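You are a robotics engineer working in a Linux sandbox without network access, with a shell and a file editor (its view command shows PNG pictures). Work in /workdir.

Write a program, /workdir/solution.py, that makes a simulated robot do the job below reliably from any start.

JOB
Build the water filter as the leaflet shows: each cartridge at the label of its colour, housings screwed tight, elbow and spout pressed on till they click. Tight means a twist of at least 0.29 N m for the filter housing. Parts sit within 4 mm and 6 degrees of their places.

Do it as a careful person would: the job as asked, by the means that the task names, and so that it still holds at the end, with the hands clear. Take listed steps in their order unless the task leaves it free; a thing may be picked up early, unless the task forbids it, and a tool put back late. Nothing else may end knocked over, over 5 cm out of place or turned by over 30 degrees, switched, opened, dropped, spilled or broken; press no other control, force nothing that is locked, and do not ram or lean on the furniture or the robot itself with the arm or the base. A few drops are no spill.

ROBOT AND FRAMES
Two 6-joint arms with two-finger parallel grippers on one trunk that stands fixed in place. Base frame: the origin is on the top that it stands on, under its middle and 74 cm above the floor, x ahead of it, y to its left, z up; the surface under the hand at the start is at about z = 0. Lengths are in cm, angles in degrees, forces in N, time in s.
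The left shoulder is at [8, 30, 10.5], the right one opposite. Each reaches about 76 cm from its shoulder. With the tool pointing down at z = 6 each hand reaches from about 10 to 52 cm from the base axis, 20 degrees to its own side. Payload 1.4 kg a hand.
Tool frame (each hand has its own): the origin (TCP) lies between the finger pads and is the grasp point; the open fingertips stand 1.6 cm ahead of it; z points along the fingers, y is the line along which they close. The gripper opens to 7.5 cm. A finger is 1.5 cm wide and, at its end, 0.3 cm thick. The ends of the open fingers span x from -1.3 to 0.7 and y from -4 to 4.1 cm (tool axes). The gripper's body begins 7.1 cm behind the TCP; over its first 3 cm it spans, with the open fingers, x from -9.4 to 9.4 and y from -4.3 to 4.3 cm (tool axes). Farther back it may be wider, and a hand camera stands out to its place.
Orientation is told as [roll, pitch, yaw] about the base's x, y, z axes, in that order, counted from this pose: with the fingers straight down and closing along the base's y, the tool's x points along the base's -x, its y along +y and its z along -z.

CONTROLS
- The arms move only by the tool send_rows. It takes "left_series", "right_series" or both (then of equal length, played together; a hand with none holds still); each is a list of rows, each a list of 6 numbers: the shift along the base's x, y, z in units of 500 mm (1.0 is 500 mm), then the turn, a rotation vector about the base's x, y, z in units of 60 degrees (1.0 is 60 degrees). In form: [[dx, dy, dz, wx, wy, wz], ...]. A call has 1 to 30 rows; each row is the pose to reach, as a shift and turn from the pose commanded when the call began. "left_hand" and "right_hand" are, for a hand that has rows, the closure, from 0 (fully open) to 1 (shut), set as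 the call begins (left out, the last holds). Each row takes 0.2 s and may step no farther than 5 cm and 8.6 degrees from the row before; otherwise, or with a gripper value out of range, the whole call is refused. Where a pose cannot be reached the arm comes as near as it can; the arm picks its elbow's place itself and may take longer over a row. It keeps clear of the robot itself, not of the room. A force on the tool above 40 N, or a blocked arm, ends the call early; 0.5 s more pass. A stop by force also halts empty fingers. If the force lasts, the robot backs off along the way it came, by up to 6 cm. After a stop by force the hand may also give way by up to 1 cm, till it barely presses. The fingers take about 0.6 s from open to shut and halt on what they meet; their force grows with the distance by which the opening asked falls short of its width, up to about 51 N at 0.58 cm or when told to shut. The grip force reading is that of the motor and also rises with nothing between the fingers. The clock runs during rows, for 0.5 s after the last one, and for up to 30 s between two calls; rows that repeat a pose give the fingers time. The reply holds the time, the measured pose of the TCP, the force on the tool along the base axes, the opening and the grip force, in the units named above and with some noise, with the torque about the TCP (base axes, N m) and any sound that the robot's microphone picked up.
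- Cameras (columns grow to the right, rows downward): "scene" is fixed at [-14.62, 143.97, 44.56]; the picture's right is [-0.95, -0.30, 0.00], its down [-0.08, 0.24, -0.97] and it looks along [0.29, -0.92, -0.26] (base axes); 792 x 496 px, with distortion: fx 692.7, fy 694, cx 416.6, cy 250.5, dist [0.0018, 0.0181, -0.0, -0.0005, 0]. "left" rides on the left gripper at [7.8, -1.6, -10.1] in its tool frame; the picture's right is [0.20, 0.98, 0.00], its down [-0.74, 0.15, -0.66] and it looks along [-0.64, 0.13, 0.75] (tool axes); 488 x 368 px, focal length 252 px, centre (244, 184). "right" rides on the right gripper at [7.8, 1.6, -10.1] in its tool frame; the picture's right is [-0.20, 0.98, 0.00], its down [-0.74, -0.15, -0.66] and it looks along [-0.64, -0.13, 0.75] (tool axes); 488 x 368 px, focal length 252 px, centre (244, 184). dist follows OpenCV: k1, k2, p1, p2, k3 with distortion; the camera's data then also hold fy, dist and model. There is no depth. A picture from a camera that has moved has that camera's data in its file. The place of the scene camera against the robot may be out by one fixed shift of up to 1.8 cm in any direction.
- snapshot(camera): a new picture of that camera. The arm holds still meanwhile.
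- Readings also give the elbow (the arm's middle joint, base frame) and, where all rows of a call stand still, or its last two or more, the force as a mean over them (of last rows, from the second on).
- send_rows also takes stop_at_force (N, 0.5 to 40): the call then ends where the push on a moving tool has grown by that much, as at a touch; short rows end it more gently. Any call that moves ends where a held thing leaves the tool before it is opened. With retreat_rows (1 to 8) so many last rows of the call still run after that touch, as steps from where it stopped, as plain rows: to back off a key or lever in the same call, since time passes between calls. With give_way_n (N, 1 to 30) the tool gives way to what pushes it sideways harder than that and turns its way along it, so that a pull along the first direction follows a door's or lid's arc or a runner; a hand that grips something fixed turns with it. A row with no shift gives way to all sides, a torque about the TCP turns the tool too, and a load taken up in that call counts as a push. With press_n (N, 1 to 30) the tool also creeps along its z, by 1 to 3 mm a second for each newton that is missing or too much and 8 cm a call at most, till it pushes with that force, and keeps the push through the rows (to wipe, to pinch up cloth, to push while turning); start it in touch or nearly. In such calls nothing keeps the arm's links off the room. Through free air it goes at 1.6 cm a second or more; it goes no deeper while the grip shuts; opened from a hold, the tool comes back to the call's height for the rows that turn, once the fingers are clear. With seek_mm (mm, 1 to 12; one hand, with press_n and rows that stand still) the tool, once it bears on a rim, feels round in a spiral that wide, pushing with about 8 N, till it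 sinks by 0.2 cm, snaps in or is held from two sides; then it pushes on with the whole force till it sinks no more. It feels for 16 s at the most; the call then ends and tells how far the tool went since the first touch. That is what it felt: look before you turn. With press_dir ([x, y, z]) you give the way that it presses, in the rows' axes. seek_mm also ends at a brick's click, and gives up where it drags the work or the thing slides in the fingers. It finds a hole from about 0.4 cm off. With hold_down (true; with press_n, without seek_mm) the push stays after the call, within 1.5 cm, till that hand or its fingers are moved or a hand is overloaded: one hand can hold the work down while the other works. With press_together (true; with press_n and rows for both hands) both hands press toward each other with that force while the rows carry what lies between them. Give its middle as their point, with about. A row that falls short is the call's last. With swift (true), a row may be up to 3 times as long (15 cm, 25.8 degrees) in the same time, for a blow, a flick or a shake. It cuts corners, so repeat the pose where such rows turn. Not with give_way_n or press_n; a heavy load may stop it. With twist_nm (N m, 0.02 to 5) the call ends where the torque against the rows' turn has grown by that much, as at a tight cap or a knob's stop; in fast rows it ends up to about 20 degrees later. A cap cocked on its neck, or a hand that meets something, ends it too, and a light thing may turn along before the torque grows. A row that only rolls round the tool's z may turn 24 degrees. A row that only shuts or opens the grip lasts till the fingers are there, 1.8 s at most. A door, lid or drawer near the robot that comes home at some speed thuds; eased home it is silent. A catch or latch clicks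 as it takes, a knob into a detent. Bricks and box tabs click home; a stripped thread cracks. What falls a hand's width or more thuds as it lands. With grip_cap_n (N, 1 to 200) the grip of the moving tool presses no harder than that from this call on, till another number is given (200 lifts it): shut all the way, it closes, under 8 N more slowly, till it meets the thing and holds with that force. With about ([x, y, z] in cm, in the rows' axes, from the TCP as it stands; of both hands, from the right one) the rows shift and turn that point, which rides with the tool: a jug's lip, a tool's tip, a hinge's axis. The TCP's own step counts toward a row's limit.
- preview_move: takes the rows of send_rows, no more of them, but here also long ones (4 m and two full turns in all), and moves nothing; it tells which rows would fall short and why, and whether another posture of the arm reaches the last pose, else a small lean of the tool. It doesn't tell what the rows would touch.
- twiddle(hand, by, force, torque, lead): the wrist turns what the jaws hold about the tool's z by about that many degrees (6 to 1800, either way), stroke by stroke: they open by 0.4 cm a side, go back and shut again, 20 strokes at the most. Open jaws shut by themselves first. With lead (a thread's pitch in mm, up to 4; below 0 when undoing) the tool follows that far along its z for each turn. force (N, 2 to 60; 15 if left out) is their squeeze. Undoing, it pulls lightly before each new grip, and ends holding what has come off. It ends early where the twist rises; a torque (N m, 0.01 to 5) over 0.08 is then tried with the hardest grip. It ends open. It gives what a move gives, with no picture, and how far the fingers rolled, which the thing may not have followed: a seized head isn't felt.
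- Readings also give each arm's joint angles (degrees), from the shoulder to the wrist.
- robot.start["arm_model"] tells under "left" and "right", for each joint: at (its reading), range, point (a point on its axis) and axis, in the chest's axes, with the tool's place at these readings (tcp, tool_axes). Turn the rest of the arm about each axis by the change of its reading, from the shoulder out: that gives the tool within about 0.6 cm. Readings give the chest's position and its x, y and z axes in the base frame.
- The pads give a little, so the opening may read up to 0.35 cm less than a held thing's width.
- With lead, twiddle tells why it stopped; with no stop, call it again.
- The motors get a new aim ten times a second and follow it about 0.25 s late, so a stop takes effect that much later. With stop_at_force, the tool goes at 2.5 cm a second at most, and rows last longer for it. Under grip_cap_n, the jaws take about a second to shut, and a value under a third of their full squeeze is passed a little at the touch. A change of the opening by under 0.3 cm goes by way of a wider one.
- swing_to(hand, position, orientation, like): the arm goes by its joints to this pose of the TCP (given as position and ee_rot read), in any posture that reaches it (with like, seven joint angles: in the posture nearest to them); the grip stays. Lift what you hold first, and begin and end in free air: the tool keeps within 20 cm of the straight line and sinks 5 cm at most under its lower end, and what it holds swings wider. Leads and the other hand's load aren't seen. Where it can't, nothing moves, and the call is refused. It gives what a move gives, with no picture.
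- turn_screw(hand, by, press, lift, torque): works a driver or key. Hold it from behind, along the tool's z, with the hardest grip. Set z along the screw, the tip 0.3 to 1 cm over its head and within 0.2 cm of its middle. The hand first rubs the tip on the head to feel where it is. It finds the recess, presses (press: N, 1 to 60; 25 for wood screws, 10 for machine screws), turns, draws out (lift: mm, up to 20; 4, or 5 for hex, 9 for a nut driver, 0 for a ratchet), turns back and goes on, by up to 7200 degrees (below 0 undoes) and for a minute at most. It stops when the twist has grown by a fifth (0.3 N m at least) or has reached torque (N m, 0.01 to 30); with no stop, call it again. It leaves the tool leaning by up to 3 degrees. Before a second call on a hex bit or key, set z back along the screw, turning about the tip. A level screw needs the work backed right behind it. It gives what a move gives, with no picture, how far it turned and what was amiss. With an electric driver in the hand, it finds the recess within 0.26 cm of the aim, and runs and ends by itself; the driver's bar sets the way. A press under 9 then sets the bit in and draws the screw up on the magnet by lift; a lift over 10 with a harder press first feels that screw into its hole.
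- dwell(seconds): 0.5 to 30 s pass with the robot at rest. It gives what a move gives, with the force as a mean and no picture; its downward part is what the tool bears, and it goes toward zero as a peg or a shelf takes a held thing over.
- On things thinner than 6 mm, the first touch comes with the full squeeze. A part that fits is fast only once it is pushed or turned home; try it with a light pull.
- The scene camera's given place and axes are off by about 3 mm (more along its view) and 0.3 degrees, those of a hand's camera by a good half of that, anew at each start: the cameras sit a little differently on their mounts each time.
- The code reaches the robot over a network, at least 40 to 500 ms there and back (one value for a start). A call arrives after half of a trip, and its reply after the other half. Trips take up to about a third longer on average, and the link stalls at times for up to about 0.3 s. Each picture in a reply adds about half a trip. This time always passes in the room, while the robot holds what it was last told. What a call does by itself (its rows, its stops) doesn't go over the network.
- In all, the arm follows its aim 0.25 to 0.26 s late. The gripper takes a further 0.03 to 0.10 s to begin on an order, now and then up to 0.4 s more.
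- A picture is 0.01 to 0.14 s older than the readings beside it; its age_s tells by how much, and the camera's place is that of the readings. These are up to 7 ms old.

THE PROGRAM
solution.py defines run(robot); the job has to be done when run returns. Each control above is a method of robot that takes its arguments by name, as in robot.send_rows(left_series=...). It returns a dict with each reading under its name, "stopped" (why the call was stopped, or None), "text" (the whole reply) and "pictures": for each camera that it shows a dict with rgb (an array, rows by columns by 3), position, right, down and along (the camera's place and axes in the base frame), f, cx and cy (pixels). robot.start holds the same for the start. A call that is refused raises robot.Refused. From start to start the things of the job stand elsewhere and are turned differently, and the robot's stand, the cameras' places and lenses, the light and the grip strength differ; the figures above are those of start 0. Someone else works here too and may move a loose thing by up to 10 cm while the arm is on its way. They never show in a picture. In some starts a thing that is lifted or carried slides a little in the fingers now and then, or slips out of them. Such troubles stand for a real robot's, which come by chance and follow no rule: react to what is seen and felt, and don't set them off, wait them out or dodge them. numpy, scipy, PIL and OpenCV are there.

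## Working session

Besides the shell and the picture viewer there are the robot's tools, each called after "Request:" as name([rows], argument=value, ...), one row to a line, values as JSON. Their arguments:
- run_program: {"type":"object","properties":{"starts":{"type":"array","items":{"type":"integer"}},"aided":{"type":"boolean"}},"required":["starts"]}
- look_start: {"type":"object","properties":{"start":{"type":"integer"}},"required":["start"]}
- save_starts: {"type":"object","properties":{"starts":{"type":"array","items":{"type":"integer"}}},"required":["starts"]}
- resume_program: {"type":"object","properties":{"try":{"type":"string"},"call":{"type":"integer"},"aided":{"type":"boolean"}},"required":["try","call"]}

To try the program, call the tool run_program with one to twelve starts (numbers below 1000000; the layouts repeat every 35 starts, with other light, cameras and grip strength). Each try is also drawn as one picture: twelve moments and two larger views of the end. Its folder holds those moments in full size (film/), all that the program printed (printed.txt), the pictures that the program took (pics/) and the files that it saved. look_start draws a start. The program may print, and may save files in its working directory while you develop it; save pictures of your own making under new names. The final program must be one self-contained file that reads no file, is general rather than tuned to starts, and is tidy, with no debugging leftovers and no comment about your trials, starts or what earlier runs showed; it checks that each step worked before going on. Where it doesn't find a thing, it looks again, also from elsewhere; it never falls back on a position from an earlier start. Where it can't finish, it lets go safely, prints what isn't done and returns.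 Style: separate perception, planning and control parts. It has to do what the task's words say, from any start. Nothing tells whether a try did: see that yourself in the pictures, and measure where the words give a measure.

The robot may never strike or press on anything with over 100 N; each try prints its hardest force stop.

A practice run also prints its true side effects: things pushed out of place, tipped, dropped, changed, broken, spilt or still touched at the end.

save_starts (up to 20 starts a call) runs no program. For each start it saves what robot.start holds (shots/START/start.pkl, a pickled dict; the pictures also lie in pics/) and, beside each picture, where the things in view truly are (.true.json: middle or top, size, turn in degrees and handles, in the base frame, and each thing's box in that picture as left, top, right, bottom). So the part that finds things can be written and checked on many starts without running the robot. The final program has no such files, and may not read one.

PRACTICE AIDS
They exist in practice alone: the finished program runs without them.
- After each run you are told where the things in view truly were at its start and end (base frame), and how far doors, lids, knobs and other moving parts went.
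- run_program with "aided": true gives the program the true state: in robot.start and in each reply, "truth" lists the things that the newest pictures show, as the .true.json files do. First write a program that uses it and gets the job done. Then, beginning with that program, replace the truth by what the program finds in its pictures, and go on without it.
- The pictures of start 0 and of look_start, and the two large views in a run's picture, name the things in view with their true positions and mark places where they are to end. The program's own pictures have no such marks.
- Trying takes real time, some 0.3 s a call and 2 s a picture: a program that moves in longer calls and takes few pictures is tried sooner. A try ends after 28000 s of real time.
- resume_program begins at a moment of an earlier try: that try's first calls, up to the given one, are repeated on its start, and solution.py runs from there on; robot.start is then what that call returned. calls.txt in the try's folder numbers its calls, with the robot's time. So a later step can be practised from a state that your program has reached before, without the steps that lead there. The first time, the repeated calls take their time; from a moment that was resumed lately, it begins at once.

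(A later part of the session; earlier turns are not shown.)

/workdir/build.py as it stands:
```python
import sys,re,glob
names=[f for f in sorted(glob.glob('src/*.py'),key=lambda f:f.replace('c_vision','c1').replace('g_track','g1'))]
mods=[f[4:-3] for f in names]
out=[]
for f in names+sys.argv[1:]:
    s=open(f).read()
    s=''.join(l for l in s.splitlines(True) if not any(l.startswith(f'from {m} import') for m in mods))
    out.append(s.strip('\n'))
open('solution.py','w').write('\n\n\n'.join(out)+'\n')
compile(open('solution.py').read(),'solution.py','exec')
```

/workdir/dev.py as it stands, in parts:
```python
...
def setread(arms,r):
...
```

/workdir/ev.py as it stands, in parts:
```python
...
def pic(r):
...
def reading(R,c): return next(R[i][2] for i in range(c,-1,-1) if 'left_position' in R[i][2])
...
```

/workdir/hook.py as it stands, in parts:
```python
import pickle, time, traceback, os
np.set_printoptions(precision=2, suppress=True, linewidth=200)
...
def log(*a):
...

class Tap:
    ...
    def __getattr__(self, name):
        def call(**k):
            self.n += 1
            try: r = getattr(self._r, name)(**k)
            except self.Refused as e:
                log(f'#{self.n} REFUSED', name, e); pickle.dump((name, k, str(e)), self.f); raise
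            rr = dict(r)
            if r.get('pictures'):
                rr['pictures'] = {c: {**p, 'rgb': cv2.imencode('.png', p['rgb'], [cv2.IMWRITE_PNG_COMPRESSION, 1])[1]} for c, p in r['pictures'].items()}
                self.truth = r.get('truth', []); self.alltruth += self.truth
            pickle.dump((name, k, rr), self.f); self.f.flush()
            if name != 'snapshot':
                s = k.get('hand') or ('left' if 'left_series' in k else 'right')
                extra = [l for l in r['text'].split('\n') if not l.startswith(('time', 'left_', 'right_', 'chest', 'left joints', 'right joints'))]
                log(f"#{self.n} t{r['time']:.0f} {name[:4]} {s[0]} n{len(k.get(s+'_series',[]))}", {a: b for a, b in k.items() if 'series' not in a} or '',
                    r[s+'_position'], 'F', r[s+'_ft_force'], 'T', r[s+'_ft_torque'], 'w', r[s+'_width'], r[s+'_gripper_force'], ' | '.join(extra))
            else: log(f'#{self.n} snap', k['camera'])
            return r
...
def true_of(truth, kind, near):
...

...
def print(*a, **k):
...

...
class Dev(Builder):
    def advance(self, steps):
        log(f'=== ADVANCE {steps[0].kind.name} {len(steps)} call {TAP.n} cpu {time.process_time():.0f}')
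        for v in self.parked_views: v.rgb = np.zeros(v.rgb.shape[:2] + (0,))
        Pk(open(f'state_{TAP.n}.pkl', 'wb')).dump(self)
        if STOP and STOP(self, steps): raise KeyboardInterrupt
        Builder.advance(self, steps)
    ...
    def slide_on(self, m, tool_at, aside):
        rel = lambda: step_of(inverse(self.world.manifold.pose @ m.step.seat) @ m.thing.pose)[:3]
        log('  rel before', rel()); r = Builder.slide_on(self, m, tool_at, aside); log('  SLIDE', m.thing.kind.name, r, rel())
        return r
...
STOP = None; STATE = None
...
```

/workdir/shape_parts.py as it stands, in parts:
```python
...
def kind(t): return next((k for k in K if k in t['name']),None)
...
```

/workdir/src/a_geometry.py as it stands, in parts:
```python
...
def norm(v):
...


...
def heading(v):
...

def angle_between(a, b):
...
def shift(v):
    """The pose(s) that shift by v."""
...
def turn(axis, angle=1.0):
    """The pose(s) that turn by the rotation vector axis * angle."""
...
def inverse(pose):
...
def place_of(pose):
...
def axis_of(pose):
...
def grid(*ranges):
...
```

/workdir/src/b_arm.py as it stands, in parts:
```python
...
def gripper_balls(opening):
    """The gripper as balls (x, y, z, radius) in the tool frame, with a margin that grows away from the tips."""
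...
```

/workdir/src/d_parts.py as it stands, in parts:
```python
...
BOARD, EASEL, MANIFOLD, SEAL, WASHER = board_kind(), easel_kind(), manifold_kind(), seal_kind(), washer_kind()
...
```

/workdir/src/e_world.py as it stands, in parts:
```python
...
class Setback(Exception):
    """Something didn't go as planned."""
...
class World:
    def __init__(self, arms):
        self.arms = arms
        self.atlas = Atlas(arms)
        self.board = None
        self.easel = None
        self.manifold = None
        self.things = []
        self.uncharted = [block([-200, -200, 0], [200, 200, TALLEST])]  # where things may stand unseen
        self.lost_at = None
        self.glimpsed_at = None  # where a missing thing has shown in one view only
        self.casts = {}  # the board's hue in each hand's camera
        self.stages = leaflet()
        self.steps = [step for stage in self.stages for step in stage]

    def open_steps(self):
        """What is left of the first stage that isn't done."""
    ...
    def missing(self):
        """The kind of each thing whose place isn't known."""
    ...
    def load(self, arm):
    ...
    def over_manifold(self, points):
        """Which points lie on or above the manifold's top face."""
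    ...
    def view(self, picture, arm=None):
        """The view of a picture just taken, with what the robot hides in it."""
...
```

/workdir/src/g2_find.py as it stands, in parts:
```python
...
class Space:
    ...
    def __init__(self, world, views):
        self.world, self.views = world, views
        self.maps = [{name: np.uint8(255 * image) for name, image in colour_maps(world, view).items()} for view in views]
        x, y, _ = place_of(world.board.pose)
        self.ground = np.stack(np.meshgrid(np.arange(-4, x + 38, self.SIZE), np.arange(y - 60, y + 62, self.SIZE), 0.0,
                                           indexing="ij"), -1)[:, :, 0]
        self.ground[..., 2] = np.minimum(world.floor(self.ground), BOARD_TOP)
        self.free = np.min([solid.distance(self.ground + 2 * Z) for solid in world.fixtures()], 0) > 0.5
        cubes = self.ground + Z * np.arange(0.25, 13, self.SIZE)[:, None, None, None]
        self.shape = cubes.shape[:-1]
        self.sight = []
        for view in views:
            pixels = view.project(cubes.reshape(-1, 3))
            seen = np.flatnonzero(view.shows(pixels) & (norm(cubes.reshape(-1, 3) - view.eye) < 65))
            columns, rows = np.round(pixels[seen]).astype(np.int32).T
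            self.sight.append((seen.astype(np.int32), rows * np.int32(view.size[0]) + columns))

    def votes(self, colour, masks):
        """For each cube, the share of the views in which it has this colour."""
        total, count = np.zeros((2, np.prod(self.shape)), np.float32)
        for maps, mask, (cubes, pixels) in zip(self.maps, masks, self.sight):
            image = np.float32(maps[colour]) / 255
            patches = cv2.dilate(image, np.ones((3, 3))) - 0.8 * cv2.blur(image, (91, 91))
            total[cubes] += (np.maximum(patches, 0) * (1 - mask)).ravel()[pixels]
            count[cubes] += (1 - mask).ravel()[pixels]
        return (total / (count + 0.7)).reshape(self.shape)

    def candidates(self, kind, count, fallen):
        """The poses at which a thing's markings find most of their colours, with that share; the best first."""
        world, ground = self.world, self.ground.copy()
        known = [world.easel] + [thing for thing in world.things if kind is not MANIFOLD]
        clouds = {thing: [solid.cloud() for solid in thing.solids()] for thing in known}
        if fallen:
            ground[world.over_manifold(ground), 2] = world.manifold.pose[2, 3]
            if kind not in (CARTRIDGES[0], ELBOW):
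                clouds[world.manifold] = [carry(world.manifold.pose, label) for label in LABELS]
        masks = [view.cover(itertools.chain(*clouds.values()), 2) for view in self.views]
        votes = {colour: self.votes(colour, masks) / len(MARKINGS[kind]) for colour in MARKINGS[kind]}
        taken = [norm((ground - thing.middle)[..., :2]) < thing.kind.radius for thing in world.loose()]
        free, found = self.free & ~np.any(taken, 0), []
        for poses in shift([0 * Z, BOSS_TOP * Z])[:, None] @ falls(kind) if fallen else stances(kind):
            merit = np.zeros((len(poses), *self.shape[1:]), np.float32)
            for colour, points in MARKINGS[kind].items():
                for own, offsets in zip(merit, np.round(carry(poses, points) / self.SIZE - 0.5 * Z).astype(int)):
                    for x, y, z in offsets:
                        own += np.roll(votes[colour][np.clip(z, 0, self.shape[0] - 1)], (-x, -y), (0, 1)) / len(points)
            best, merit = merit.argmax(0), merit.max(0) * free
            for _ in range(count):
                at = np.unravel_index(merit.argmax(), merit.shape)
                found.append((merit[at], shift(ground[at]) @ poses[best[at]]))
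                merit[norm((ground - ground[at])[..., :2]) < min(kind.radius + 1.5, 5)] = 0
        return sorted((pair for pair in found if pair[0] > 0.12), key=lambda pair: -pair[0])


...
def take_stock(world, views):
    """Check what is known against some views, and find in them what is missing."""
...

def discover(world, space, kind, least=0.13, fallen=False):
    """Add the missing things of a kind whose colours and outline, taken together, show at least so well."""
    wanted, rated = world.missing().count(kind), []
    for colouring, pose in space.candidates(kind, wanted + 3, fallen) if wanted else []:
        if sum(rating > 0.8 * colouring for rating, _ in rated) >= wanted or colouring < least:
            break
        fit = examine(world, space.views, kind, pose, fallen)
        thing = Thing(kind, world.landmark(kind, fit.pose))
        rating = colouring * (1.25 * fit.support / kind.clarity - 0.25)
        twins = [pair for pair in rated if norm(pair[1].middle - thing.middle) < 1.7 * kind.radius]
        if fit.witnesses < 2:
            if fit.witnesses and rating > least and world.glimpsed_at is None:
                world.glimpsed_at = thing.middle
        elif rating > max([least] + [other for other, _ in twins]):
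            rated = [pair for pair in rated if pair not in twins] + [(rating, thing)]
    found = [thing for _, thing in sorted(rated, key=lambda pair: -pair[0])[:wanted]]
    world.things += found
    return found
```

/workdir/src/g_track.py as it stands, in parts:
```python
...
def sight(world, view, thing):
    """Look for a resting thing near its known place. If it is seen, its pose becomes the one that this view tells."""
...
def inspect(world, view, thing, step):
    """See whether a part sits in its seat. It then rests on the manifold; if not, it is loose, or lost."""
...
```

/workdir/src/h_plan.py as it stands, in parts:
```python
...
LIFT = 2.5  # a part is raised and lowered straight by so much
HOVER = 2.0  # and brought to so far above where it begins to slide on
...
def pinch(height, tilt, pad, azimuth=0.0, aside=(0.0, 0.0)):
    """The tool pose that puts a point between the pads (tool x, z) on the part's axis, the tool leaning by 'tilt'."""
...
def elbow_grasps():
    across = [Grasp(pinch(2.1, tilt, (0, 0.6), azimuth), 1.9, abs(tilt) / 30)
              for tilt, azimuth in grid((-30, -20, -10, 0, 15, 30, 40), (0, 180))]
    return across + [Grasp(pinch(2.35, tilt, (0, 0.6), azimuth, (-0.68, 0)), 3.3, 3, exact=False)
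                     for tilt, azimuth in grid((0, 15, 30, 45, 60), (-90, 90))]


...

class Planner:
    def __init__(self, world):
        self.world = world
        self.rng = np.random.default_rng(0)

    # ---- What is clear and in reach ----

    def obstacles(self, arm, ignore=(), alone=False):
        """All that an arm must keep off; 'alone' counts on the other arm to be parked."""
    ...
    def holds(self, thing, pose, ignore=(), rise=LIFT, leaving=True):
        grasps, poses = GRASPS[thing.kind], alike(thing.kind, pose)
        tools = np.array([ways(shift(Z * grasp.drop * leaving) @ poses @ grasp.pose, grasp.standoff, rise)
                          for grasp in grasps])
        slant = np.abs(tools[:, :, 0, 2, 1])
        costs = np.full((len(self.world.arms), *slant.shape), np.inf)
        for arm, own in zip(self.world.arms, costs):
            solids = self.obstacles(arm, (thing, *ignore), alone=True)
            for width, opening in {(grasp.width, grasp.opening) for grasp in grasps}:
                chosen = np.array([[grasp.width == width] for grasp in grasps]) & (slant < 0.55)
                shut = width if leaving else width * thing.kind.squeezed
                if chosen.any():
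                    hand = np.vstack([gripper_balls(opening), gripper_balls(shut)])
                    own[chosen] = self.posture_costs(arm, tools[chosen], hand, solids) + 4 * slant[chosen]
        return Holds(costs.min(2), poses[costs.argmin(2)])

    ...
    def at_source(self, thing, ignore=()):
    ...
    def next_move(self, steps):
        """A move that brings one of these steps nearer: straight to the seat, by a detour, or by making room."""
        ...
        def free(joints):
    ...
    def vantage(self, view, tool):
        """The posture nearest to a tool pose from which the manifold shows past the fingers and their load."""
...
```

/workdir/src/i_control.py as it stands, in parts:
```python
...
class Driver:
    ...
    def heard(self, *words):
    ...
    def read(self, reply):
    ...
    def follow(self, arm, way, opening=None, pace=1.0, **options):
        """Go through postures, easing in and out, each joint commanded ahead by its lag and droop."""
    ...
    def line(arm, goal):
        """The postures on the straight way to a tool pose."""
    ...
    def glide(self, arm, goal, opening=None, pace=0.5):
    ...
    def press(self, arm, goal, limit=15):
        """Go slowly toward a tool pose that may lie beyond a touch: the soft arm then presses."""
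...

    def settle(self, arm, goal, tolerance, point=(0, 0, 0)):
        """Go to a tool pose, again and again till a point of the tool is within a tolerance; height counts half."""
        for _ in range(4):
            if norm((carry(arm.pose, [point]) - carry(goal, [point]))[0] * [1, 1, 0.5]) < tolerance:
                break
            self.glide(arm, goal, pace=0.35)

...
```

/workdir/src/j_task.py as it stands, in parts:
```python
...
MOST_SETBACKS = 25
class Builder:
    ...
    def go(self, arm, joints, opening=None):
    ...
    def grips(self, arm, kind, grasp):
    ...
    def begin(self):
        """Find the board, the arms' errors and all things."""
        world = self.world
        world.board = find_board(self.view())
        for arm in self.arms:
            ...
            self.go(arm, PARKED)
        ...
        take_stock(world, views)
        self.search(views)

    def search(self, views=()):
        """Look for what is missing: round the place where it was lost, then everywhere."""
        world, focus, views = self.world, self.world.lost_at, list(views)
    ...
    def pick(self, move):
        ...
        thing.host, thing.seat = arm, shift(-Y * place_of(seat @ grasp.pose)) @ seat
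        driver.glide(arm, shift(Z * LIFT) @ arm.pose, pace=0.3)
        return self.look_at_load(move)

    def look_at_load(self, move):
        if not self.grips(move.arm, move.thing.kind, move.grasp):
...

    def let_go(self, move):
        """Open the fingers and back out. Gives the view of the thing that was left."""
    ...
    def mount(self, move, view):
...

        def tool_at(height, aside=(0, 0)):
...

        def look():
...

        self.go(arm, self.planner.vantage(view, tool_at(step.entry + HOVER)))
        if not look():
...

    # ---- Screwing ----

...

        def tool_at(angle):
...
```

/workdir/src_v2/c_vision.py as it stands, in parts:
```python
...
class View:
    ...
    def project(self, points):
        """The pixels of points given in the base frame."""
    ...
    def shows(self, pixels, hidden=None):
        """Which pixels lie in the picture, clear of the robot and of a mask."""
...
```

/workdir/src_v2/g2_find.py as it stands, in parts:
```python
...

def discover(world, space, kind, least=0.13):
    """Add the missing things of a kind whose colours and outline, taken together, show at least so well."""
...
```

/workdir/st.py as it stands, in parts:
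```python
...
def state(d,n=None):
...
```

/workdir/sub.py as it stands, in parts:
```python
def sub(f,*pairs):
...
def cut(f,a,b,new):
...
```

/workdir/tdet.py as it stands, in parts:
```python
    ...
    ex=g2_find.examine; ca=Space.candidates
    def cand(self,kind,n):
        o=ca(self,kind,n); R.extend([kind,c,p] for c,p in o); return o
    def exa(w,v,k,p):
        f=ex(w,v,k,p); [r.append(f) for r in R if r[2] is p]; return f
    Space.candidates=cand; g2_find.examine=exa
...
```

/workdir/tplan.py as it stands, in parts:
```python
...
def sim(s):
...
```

```bash
cd /workdir; ./ll 014_start3 2209 2474 | grep -v "fit \(housing\|cap\|cream\|black\|orange\)" | cut -c1-150 | tail -75
```

```text
#1259 t2005 l n3 S15 [27.48,-4.23,16.86] F [0.0,-0.2,-2.0] w 0.68 60.3 
#1260 t2006 l n2 S15 [27.48,-4.32,16.79] F [1.3,-4.4,3.3] w 0.68 60.0 
#1261 t2007 l n3 S15 [27.34,-4.24,16.8] F [1.5,-2.5,4.8] w 0.68 60.0 
 SLIDE spout False [ 0.08 -0.02 1.27]
#1262 t2009 l n4 [27.32,-3.99,18.46] F [-0.9,3.8,-2.7] w 0.68 59.5 
#1263s fit spout sup 0.63 n 50 moved [ 0.05 -0.04 -0.02] turn 1.3 tilt 2.1
 fit manifold sup 0.79 n 5 moved [0. 0.03 0.01] turn 0.0 tilt 0.2 err [-0.03 -0.08 -0.03] ttilt 0 [0.7,7.5]
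#1264 t2011 l n4 [27.64,-4.08,18.15] F [-1.7,3.6,-4.0] w 0.68 59.8 
#1265s fit spout sup 0.67 n 55 moved [-0. 0.05 -0.03] turn 0.4 tilt 0.1
 fit manifold sup 0.79 n 4 moved [0.03 0.11 0.02] turn 0.1 tilt 0.2 err [-0.01 0.01 -0.01] ttilt 0 [0.7,7.5]
#1266 t2012 l n3 [27.72,-4.24,17.38] F [0.5,-1.5,0.9] w 0.68 59.9 
#1267s fit spout sup 0.61 n 49 moved [ 0.01 -0. -0.01] turn 0.3 tilt 0.3
 fit manifold sup 0.61 n 4 moved [0.06 0.05 0.01] turn 0.0 tilt 0.2 err [ 0.02 -0.05 -0.02] ttilt 0 [0.7,7.5]
 rel before [0.05 0.04 1.84]
#1268 t2014 l n3 S15 [27.7,-4.19,16.82] F [1.3,-3.7,1.9] w 0.68 59.8 
#1269 t2015 l n2 S15 [27.66,-4.18,16.77] F [1.3,-3.7,2.8] w 0.68 60.0 
#1270 t2016 l n3 S15 [27.61,-4.1,16.74] F [1.1,-3.0,4.9] w 0.68 59.9 
 SLIDE spout False [-0.04 0.02 1.19]
#1271 t2018 l n4 [27.6,-3.94,18.51] F [-1.1,4.2,-3.4] w 0.68 60.0 
#1272s fit spout sup 0.65 n 54 moved [ 0.03 -0.01 -0.01] turn 1.1 tilt 1.5
 fit manifold sup 0.85 n 6 moved [-0.01 0.02 0. ] turn 0.0 tilt 0.2 err [-0.04 -0.08 -0.03] ttilt 0 [0.7,7.5]
#1273 t2020 l n3 [27.74,-4.52,18.18] F [-0.9,2.7,-1.8] w 0.68 59.6 
#1274 t2020 l n2 [27.73,-4.42,17.97] F [-1.0,-0.2,-1.5] w 0.68 59.8 
#1275s fit spout sup 0.63 n 52 moved [-0.03 -0.03 0.02] turn 0.6 tilt 0.7
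 fit manifold sup 0.99 n 4 moved [0.11 0.11 0.02] turn 0.1 tilt 0.2 err [ 0.07 0. -0.01] ttilt 0 [0.7,7.5]
#1276 t2022 l n3 [27.72,-4.43,17.33] F [1.3,-2.1,0.3] w 0.68 60.2 
#1277s fit spout sup 0.63 n 52 moved [-0. 0.05 -0.01] turn 0.9 tilt 1.1
 fit manifold sup 0.74 n 6 moved [-0.05 -0.02 -0.01] turn 0.1 tilt 0.2 err [-0.08 -0.13 -0.04] ttilt 0 [0.7,7.5]
 rel before [0.05 0.07 1.81]
#1278 t2024 l n4 S15 [27.71,-4.41,16.78] F [2.3,-4.8,1.5] w 0.68 60.2 
#1279 t2025 l n3 S15 [27.57,-4.31,16.77] F [0.7,0.5,1.8] w 0.68 59.9 
 SLIDE spout False [0.15 0.09 1.22]
#1280 t2027 l n4 [27.65,-4.25,18.37] F [-2.4,5.7,-4.3] w 0.68 59.9 
#1281s fit spout sup 0.65 n 51 moved [-0.01 -0.01 -0.02] turn 1.2 tilt 1.4
 fit manifold sup 0.94 n 5 moved [-0.03 -0. -0.01] turn 0.0 tilt 0.2 err [-0.07 -0.11 -0.04] ttilt 0 [0.7,7.5]
#1282 t2028 l n3 [27.38,-4.11,17.96] F [-1.2,4.4,-2.2] w 0.68 60.1 
#1283s fit spout sup 0.68 n 52 moved [-0.01 0.02 -0. ] turn 0.7 tilt 0.9
 fit manifold sup 0.89 n 9 moved [ 0. -0.15 0. ] turn 0.1 tilt 0.2 err [-0.03 -0.25 -0.03] ttilt 0 [0.7,7.5]
#1284 t2030 l n3 [27.33,-4.24,17.29] F [2.2,-4.9,2.8] w 0.68 60.0 
#1285s fit spout sup 0.67 n 52 moved [-0.03 -0.01 0.03] turn 0.9 tilt 1.1
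 fit manifold sup 0.79 n 11 moved [-0.04 -0.03 0.02] turn 0.1 tilt 0.2 err [-0.08 -0.14 -0.01] ttilt 0 [0.7,7.5]
 rel before [-0.07 0.04 1.72]
#1286 t2032 l n3 S15 [27.06,-4.17,16.87] F [1.5,-3.7,0.5] w 0.68 60.1 
#1287 t2033 l n3 S15 [27.04,-4.11,16.79] F [1.5,-3.0,2.2] w 0.68 60.1 
#1288 t2034 l n3 S15 [26.93,-4.05,16.76] F [1.9,-2.7,3.0] w 0.68 59.9 
 SLIDE spout False [-0.22 -0.13 1.18]
#1289 t2036 l n4 [26.82,-3.96,18.57] F [-0.4,4.1,-3.7] w 0.68 60.0 
#1290s fit spout sup 0.73 n 55 moved [-0.05 -0.01 0.02] turn 0.5 tilt 0.5
 fit manifold sup 0.83 n 5 moved [ 0.02 -0.01 0. ] turn 0.0 tilt 0.2 err [-0.02 -0.11 -0.03] ttilt 0 [0.7,7.5]
#1291 t2037 l n3 [27.16,-4.22,18.22] F [-1.8,3.6,-2.7] w 0.68 60.3 
#1292 t2038 l n2 [27.25,-4.25,18.23] F [-1.1,1.8,-1.5] w 0.68 60.1 
#1293s fit spout sup 0.70 n 53 moved [-0.02 -0.03 0.03] turn 0.9 tilt 1.1
 fit manifold sup 0.90 n 4 moved [0.01 0.12 0.01] turn 0.0 tilt 0.2 err [-0.02 0.02 -0.02] ttilt 0 [0.7,7.5]
#1294 t2040 l n3 [27.23,-4.17,17.21] F [1.4,-6.1,2.2] w 0.68 60.1 
#1295s fit spout sup 0.74 n 54 moved [-0.07 0.03 0.04] turn 2.2 tilt 2.5
 fit manifold sup 0.79 n 9 moved [ 0.02 -0.03 0. ] turn 0.1 tilt 0.2 err [-0.01 -0.13 -0.03] ttilt 0 [0.7,7.5]
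 rel before [-0.21 0.14 1.73]
#1296 t2042 l n4 S15 [26.81,-4.35,16.69] F [0.9,-0.3,-1.1] w 0.68 60.1 
#1297 t2043 l n4 S15 [26.97,-4.34,15.83] F [1.0,-4.1,1.9] w 0.68 59.9 
#1298 t2045 l n3 S15 [26.96,-4.27,15.67] F [0.5,-4.7,4.0] w 0.68 60.4 
#1299 t2046 l n3 S25 [26.87,-4.21,15.61] F [-0.3,-1.3,6.1] w 0.68 60.3 
#1300 t2048 l n4 S25 [26.81,-4.17,15.55] F [-0.9,1.8,6.3] w 0.68 60.0 
#1301 t2050 l n5 S25 [27.05,-4.09,15.4] F [-1.7,-0.5,12.6] w 0.69 60.2 
#1302 t2053 l n5 S25 [27.57,-4.33,15.12] F [-1.3,-1.1,14.7] w 0.72 60.5 heard: snap
#1303 t2054 l n2 [27.69,-4.22,15.3] F [0.3,-0.4,0.8] w 0.72 59.9 
 SLIDE spout True [ 0.2 1.82 -0.18]
#1304 t2055 l n3 {left_hand: 0.67} [27.7,-4.32,15.32] F [0.6,0.4,0.4] w 2.4 0.1 
#1305 t2057 l n6 [24.59,-4.37,19.22] F [0.3,1.0,-2.9] w 2.4 0.1 
#1306s fit manifold sup 0.98 n 11 moved [-0.12 -0.04 0.01] turn 0.1 tilt 0.1 err [-0.16 -0.15 -0.03] ttilt 0 [0.7,7.5]
 fit spout sup 0.68 n 67 moved [-0.1 -0.02 0.16] turn 1.5 tilt 1.1
 fit spout sup 0.67 n 64 moved [0.02 0.01 0.09] turn 1.9 tilt 1.5
 SITS spout True [-0.01 0.02 0.09 -1.4 -0.16 -1.23]
#1307 t2061 l n13 [19.37,29.85,22.8] F [0.2,-2.0,2.7] w 2.4 0.1 
PRINT The filter is built.
END cpu 78
```

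```bash
cd /workdir; cat > q.py <<'EOF'
from sub import *
sub('src/g2_find.py',
'''def discover(world, space, kind, least=0.13, fallen=False):''','''def discover(world, space, kind, least=0.13):''',
'''    for colouring, pose in space.candidates(kind, wanted + 3, fallen) if wanted else []:
''','''    if not wanted:
        return []
    cases = [False] if world.as_laid_out or kind is MANIFOLD else [False, True]
    candidates = [(*pair, fallen) for fallen in cases for pair in space.candidates(kind, wanted + 3, fallen)]
    for colouring, pose, fallen in sorted(candidates, key=lambda candidate: -candidate[0]):
''',
'''        return sorted((pair for pair in found if pair[0] > 0.12), key=lambda pair: -pair[0])''','''        return found''',
'''find most of their colours, with that share; the best first."""''','''find most of their colours, with that share."""''')
sub('src/e_world.py','''        self.lost_at = None
''','''        self.as_laid_out = True  # no part can have fallen yet
        self.lost_at = None
''')
sub('src/h_plan.py','pinch(2.1, tilt, (0, 0.6), azimuth)','pinch(2.35, tilt, (0, 0.6), azimuth)')
sub('src/j_task.py','''        self.search(views)

''','''        self.search(views)
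        world.as_laid_out = False

''',
'''        driver.glide(arm, shift(Z * LIFT) @ arm.pose, pace=0.3)
''','''        lift = np.clip(move.step.entry + 1 - self.off_seat(move)[2], 0.5, LIFT) if self.over_seat(move) else LIFT
        driver.glide(arm, shift(Z * lift) @ arm.pose, pace=0.3)
''',
'''    def look_at_load(self, move):''','''    def off_seat(self, move):
        """Where a part is, counted from its seat."""
        return place_of(inverse(self.world.manifold.pose @ move.step.seat) @ move.thing.pose)

    def over_seat(self, move):
        return move.step is not None and norm(self.off_seat(move)[:2]) < 3

    def look_at_load(self, move):''')
cut('src/j_task.py','''        self.go(arm, self.planner.vantage(''','''    # ---- Screwing''','''        if not self.over_seat(move):
            self.go(arm, self.planner.vantage(view, tool_at(step.entry + HOVER)))
            if not look():
                world.lost_at = world.manifold.middle
                raise Setback("the manifold isn't where it was")
            if norm(place_of(tool_at(step.entry + HOVER) - arm.pose)) > 2:
                self.go(arm, driver.line(arm, tool_at(step.entry + HOVER))[-1])
                look()
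        driver.sounds.clear()
        for count in (7, 19, 28):
            for above in (0.9, 0.35):
                driver.settle(arm, tool_at(step.entry + above), 0.15, place_of(thing.seat))
                look()
            sight_line = place_of(inverse(world.manifold.pose @ step.seat) @ arm.pose @ arm.mount)
            if any(self.slide_on(move, tool_at, aside) for aside in trial_offsets(sight_line)[:count]):
                break
        else:
            raise Setback(f"the {thing.kind.name} doesn't go on")
        inspect(world, self.let_go(move), thing, step)
        if not step.part:
            raise Setback(f"the {thing.kind.name} doesn't sit right")

    def slide_on(self, move, tool_at, aside):
        """Lower the part till it is home, and tell whether that worked. If it catches, lift it clear again."""
        thing, arm, step, driver = move.thing, move.arm, move.step, self.driver
        ring = thing.kind in (SEAL, WASHER)

        def sinks_to(level):
            if self.off_seat(move)[2] > level + 0.25:
                driver.press(arm, tool_at(level, aside))
                if ring:
                    self.look_at_load(move)
            tipped = ring and angle_between(axis_of(thing.pose), axis_of(self.world.manifold.pose)) > 6
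            return self.off_seat(move)[2] < level + 0.42 and not tipped

        if any(aside):
            driver.settle(arm, tool_at(step.entry + 0.3, aside), 0.13, place_of(thing.seat), 2)
        if not self.grips(arm, thing.kind, move.grasp):
            raise Setback(f"the {thing.kind.name} has slipped out")
        driver.press(arm, tool_at(step.entry - 0.3, aside))
        if sinks_to(step.entry - 0.9) and sinks_to(1.2):
            driver.press(arm, tool_at(move.grasp.drop or -0.25, aside))
            if ring or thing.kind.round and self.off_seat(move)[2] < 0.42:
                return True
            if not thing.kind.round and self.off_seat(move)[2] < 0.75 and self.click_on(move, tool_at, aside):
                return True
        rise = max(0.6, step.entry + 0.6 + 0.5 * ring - self.off_seat(move)[2])
        driver.glide(arm, shift(Z * rise) @ arm.pose, pace=0.3)
        if rise > 1.3:
            self.look_at_load(move)
        return False

    def click_on(self, move, tool_at, aside):
        """Press ever harder till the part clicks. Tells whether it has."""
        arm, step, driver = move.arm, move.step, self.driver
        for depth in (0.8, 1.6, 2.6, 3.6, 4.6):
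            if not driver.heard("snap", "click"):
                driver.press(arm, tool_at(-depth, aside), 25)
        step.clicked = driver.heard("snap", "click")
        driver.follow(arm, driver.line(arm, shift(Z * 0.05) @ arm.pose))
        return step.clicked

''')
sub('src/i_control.py','''point=(0, 0, 0)):''','''point=(0, 0, 0), tries=4):''','for _ in range(4):','for _ in range(tries):')
sub('src/h_plan.py','''class Planner:''','''def trial_offsets(sight_line):
    """Sideways offsets at which to try a part, the likeliest first: a picture tells least along its line of sight."""
    lattice = grid(range(-5, 6), range(-3, 4)) @ (0.16 * np.array([[1, 0], [0.5, 0.87]]))
    return lattice[np.argsort(norm(lattice * [1, 1.6]))] @ turn(Z, heading(sight_line))[:2, :2].T


class Planner:''')
sub('hook.py','''        if STOP and STOP''','''        log(f'   mem {resource.getrusage(0).ru_maxrss // 1024} MB wall {(time.time() - T0) / 60:.0f}')
        if STOP and STOP''','import pickle, time, traceback, os','import pickle, time, traceback, os, resource\nT0 = time.time(); WALL = 75; MOST_SETBACKS = 9',
'''            self.n += 1
''','''            self.n += 1
            if time.time() - T0 > 60 * WALL: log('WALL LIMIT'); raise KeyboardInterrupt
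''',"log('  rel before', rel());","log('  rel before', rel(), aside);")
EOF
python q.py; python build.py truthlib.py hook.py; cat > tfall.py <<'EOF'
exec(open('ev.py').read().split("if __name__")[0])
d,n0,n1=sys.argv[1],int(sys.argv[2]),int(sys.argv[3])
R=load('runs/'+d); B=state(d,n0); W=B.world; W.as_laid_out=False; V=[]
print([k.name for k in W.missing()],W.lost_at)
_ex=examine
def examine(w,v,k,p,f):
    t0=time.time(); r=_ex(w,v,k,p,f); print(' ex',k.name,f,place_of(p),place_of(r.pose),f'tilt {angle_between(axis_of(r.pose),Z):.0f} sup {r.support:.2f} n {r.count:.0f} w {r.witnesses} {time.time()-t0:.1f}s'); return r
for c in range(n0+1,n1):
    if R[c][0]=='snapshot':
        setread(W.arms,reading(R,c)); V.append(W.view(pic(R[c][2]),W.arms[R[c][1]['camera']=='right'])); print(c,R[c][1]['camera'][0],end=' ')
t0=time.time(); old=list(W.things); take_stock(W,V); print(time.time()-t0,[k.name for k in W.missing()],[(t.kind.name,t.middle,angle_between(axis_of(t.pose),Z)) for t in W.things if t not in old])
m=B.planner.next_move(W.open_steps()); print(m and (m.thing.middle,m.arm.side,m.cost,m.step and m.step.place))
EOF
python tfall.py 014_start12 74 82; grep -n "ADVANCE\|PRINT" runs/014_start12/log.txt | head
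```

```text
38:=== ADVANCE seal 3 call 37 cpu 12
80:=== ADVANCE seal 2 call 61 cpu 13
96:PRINT Trying again: the right arm was stopped in row 16 (right hand): the held thing left the tool; the commanded pose is now the measured one.
99:=== ADVANCE seal 2 call 74 cpu 14
279:PRINT Trying again: the seal doesn't go on.
281:PRINT Trying again: the left arm was stopped in row 4 (left hand): the held thing left the tool; the commanded pose is now the measured one.
283:PRINT Trying again: the seal has slipped out.
286:=== ADVANCE seal 2 call 198 cpu 42
377:PRINT Trying again: no way is found to mount the seal.
378:=== ADVANCE seal 2 call 288 cpu 78Traceback (most recent call last):
  File "/workdir/tfall.py", line 1, in <module>
    exec(open('ev.py').read().split("if __name__")[0])
    ~~~~^^^^^^^^^^^^^^^^^^^^^^^^^^^^^^^^^^^^^^^^^^^^^^
  File "<string>", line 2
    exec(open('st.py').read().split("
                                    ^
SyntaxError: unterminated string literal (detected at line 2)
```

```bash
cd /workdir; sed -i '1s/.*/exec(open("ev.py").read().split("\\nif __name__")[0])/' tfall.py; python tfall.py 014_start12 74 82
```

```text
['seal'] [ 33.65 -13.81   7.83]
76 r 78 r 80 r  ex seal True [ 33.64 -13.76   7.44] [ 33.31 -13.93   5.19] tilt 19 sup 0.72 n 201 w 3 0.3s
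1.5411641597747803 [] [('seal', array([ 33.23, -13.94,   5.42]), np.float64(19.492240490432174))]
None
```

```bash
cd /workdir; cat > q.py <<'EOF'
from sub import *
sub('src/h_plan.py','''                shut = width if leaving else width * thing.kind.squeezed
                if chosen.any():
                    hand = np.vstack([gripper_balls(opening), gripper_balls(shut)])''','''                if chosen.any():
                    hand = np.vstack([gripper_balls(opening), gripper_balls(width * squeezed)])''',
'''        slant = np.abs(''','''        squeezed = 1 if leaving or self.world.over_manifold(thing.middle) else thing.kind.squeezed
        slant = np.abs(''')
EOF
python q.py; python build.py truthlib.py hook.py; cat >> tfall.py <<'EOF'
t=W.things[-1]; print(B.planner.at_source(t).costs, place_of(inverse(W.manifold.pose)@t.pose), true_of(R[80][2]['truth'],SEAL,t.middle))
EOF
python tfall.py 014_start12 74 82
```

```text
['seal'] [ 33.65 -13.81   7.83]
76 r 78 r 80 r  ex seal True [ 33.64 -13.76   7.44] [ 33.31 -13.93   5.19] tilt 19 sup 0.72 n 201 w 3 0.3s
1.5385615825653076 [] [('seal', array([ 33.23, -13.94,   5.42]), np.float64(19.492240490432174))]
(array([ 33.23, -13.94,   5.42]), 'right', np.float64(0.6487607091854419), 'station 2')
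[[ inf  inf 2.13 1.32 1.86 2.97  inf 1.67 1.32 1.51]
 [0.36 0.4  0.46 0.55 2.31 0.36 0.4  0.47 0.56 1.4 ]] [ 0.04 -0.34  1.3 ] {'name': 'housing seal', 'centre': [33.1, -14.1, 5.4], 'size': [5.8, 5.8, 0.5], 'yaw': -81.0, 'tilt': 26, 'foot_top_z': [3.8, 6.9]}
```

```bash
cd /workdir; sed -i 's/def cand(self,kind,n):/def cand(self,kind,n,fa):/; s/o=ca(self,kind,n);/o=ca(self,kind,n,fa);/; s/def exa(w,v,k,p):/def exa(w,v,k,p,fa):/; s/f=ex(w,v,k,p);/f=ex(w,v,k,p,fa);/' tdet.py; echo "import resource; print('mem',resource.getrusage(0).ru_maxrss//1024)" >> tdet.py; python tdet.py runs/011_start0; free -m; cat /sys/fs/cgroup/memory.max; ./par tdet.py
```

```text
011_start0 8s [] [] low ho.32/.86/3 ho.27/1.02/5 Cc.57/.64/5 | false sp.55/.31/3 Cc.42/.20/0
mem 347
               total        used        free      shared  buff/cache   available
Mem:            3984         327        3365          13         525        3657
Swap:              0           0           0
011_start0 8s [] [] low ho.32/.86/3 ho.27/1.02/5 Cc.57/.64/5 | false sp.55/.31/3 Cc.42/.20/0
011_start13 12s [] ['sp err 1.0 3'] low sp.48/.65/2 ma.56/.64/7 el.81/.53/5 | false el.62/.51/1 sp.47/.46/1
011_start16 8s [] [] low ho.32/1.08/3 ho.41/.94/3 ma.66/.70/6 | false ho.32/.20/0
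011_start21 10s [] [] low ho.28/1.13/5 el.73/.58/2 Cc.73/.61/4 | false el.56/.38/2 el.57/.36/1
011_start28 8s [] ['ca err 0.3 10'] low ho.31/.88/4 ca.58/.65/2 ho.46/.82/3 | false el.63/.31/1 Co.60/.23/0
011_start32 10s [] [] low ca.68/.61/3 ho.38/.94/4 ho.43/.91/4 | false el.66/.38/1 el.59/.35/3
012_start12 8s [] [] low ho.37/.93/4 ma.56/.77/7 ho.50/.89/5 | false sp.64/.39/5
012_start6 12s [] [] low Cc.59/.61/5 ho.33/.92/1 el.72/.55/5 | false sp.59/.36/2 Cb.61/.36/2
010_start8 8s [] [] low ho.32/.84/5 ho.40/.87/3 Cc.59/.65/3 | false el.55/.28/0 el.55/.28/0
010_start19 5s [] [] low ho.41/.83/5 ma.50/.72/8 ho.38/.95/5 | false
mem 458
011_start10 6s [] [] low ma.42/.74/3 ho.43/.91/4 ho.47/.87/4 | false Cc.60/.16/0 Cc.62/.15/0
011_start15 6s [] [] low Cc.53/.67/4 ho.34/.99/3 ho.37/.95/4 | false Co.66/.30/1 Cc.43/.29/2
011_start2 9s [] [] low ho.24/.90/5 ho.32/.75/6 ma.42/.65/4 | false sp.64/.36/1 Cc.60/.27/1
011_start26 10s ['elbow'] ['ca err 0.3 10'] low ma.41/.74/4 ho.46/.75/5 ho.41/.84/4 | false el.66/.87/1 el.66/.71/1
011_start30 11s ['cap'] ['ca err 38.4 0'] low ho.44/.78/5 ca.73/.59/3 Cc.52/.75/2 | false ca.59/.87/1 ca.58/.86/1
011_start4 8s [] ['ca err 0.5 21'] low Cc.53/.66/4 se.49/.71/3 ho.38/.90/5 | false Co.48/.24/0 Cc.43/.22/1
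012_start3 10s [] [] low ma.50/.72/8 Cc.56/.78/5 el.68/.73/7 | false
012_start9 7s [] [] low Cc.55/.64/4 sp.58/.74/4 ca.72/.67/4 | false sp.57/.43/4 Cb.70/.19/0
010_start12 6s [] [] low ma.51/.69/6 ho.36/.97/4 ho.42/.94/4 | false sp.61/.39/3
mem 446cat: /sys/fs/cgroup/memory.max: No such file or directory
```

```bash
cd /workdir; cat > q.py <<'EOF'
from sub import *
cut('src/g2_find.py','''        cubes = self.ground + Z''','''    def votes''','''        self.levels = np.arange(0.25, 13, self.SIZE)
        self.shape = (len(self.levels), *self.free.shape)
        self.sight = [self.sighted(view) for view in views]

    def sighted(self, view):
        """The running numbers of the cubes that a view shows from near enough, and those of their pixels."""
        numbers = np.zeros(self.shape, np.int32)
        for layer, level in zip(numbers, self.levels):
            cubes = self.ground + Z * level
            pixels = view.project(cubes)
            seen = view.shows(pixels) & (norm(cubes - view.eye) < 65)
            layer[:] = np.where(seen, np.round(pixels) @ [1, view.size[0]], -1)
        seen = np.flatnonzero(numbers >= 0).astype(np.int32)
        return seen, numbers.ravel()[seen]

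''')
EOF
python q.py;  python tdet.py runs/011_start0; python build.py truthlib.py hook.py; cat > q.py <<'EOF'
from tplan import *
for s in [0,1,7,10,13,16,20,21,23,26,28,32][int(sys.argv[1])::2]: sim(s)
EOF
./par q.py
```

```text
011_start0 8s [] [] low ho.32/.86/3 ho.27/1.02/5 Cc.57/.64/5 | false sp.55/.31/3 Cc.42/.20/0
mem 237
0 6s Cb:l-60/6>30,48 ca:r18/3>16,6 el:l-0/4>16,2 sp:r15/1>16,-2
7 7s wa:r-0/9 Cb:l60/6>14,8 el:l15/2>16,2 sp:r15/1>16,8 sp:l-0/1>16,2
13 4s sp:r15/1>30,-12
20 5s ho:r45/3>36,-20 el:l-0/1>14,8 sp:l58/6>16,-2
23 6s ca:r-0/1>16,-2 el:l-0/1>16,2 sp:r15/1>16,-2
28 4s wa:l40/12 ho:r12/1>16,8
1 4s el:l-0/1>16,2
10 5s Cc:l60/6>32,44 Cb:l60/6>32,44 el:l15/1>38,26
16 3s Co:l-45/7>26,52
21 5s Cc:l-45/6>24,42 Cb:l-60/6>24,42 Co:l-60/6>30,48
26 5s el:r-0/4>24,6 sp:r15/4>16,-2
32 7s Cc:l-60/6>30,48 Co:l60/5>14,60 sp:l15/1>32,44 el:l-0/1>18,-8 sp:l45/3>30,-12
```

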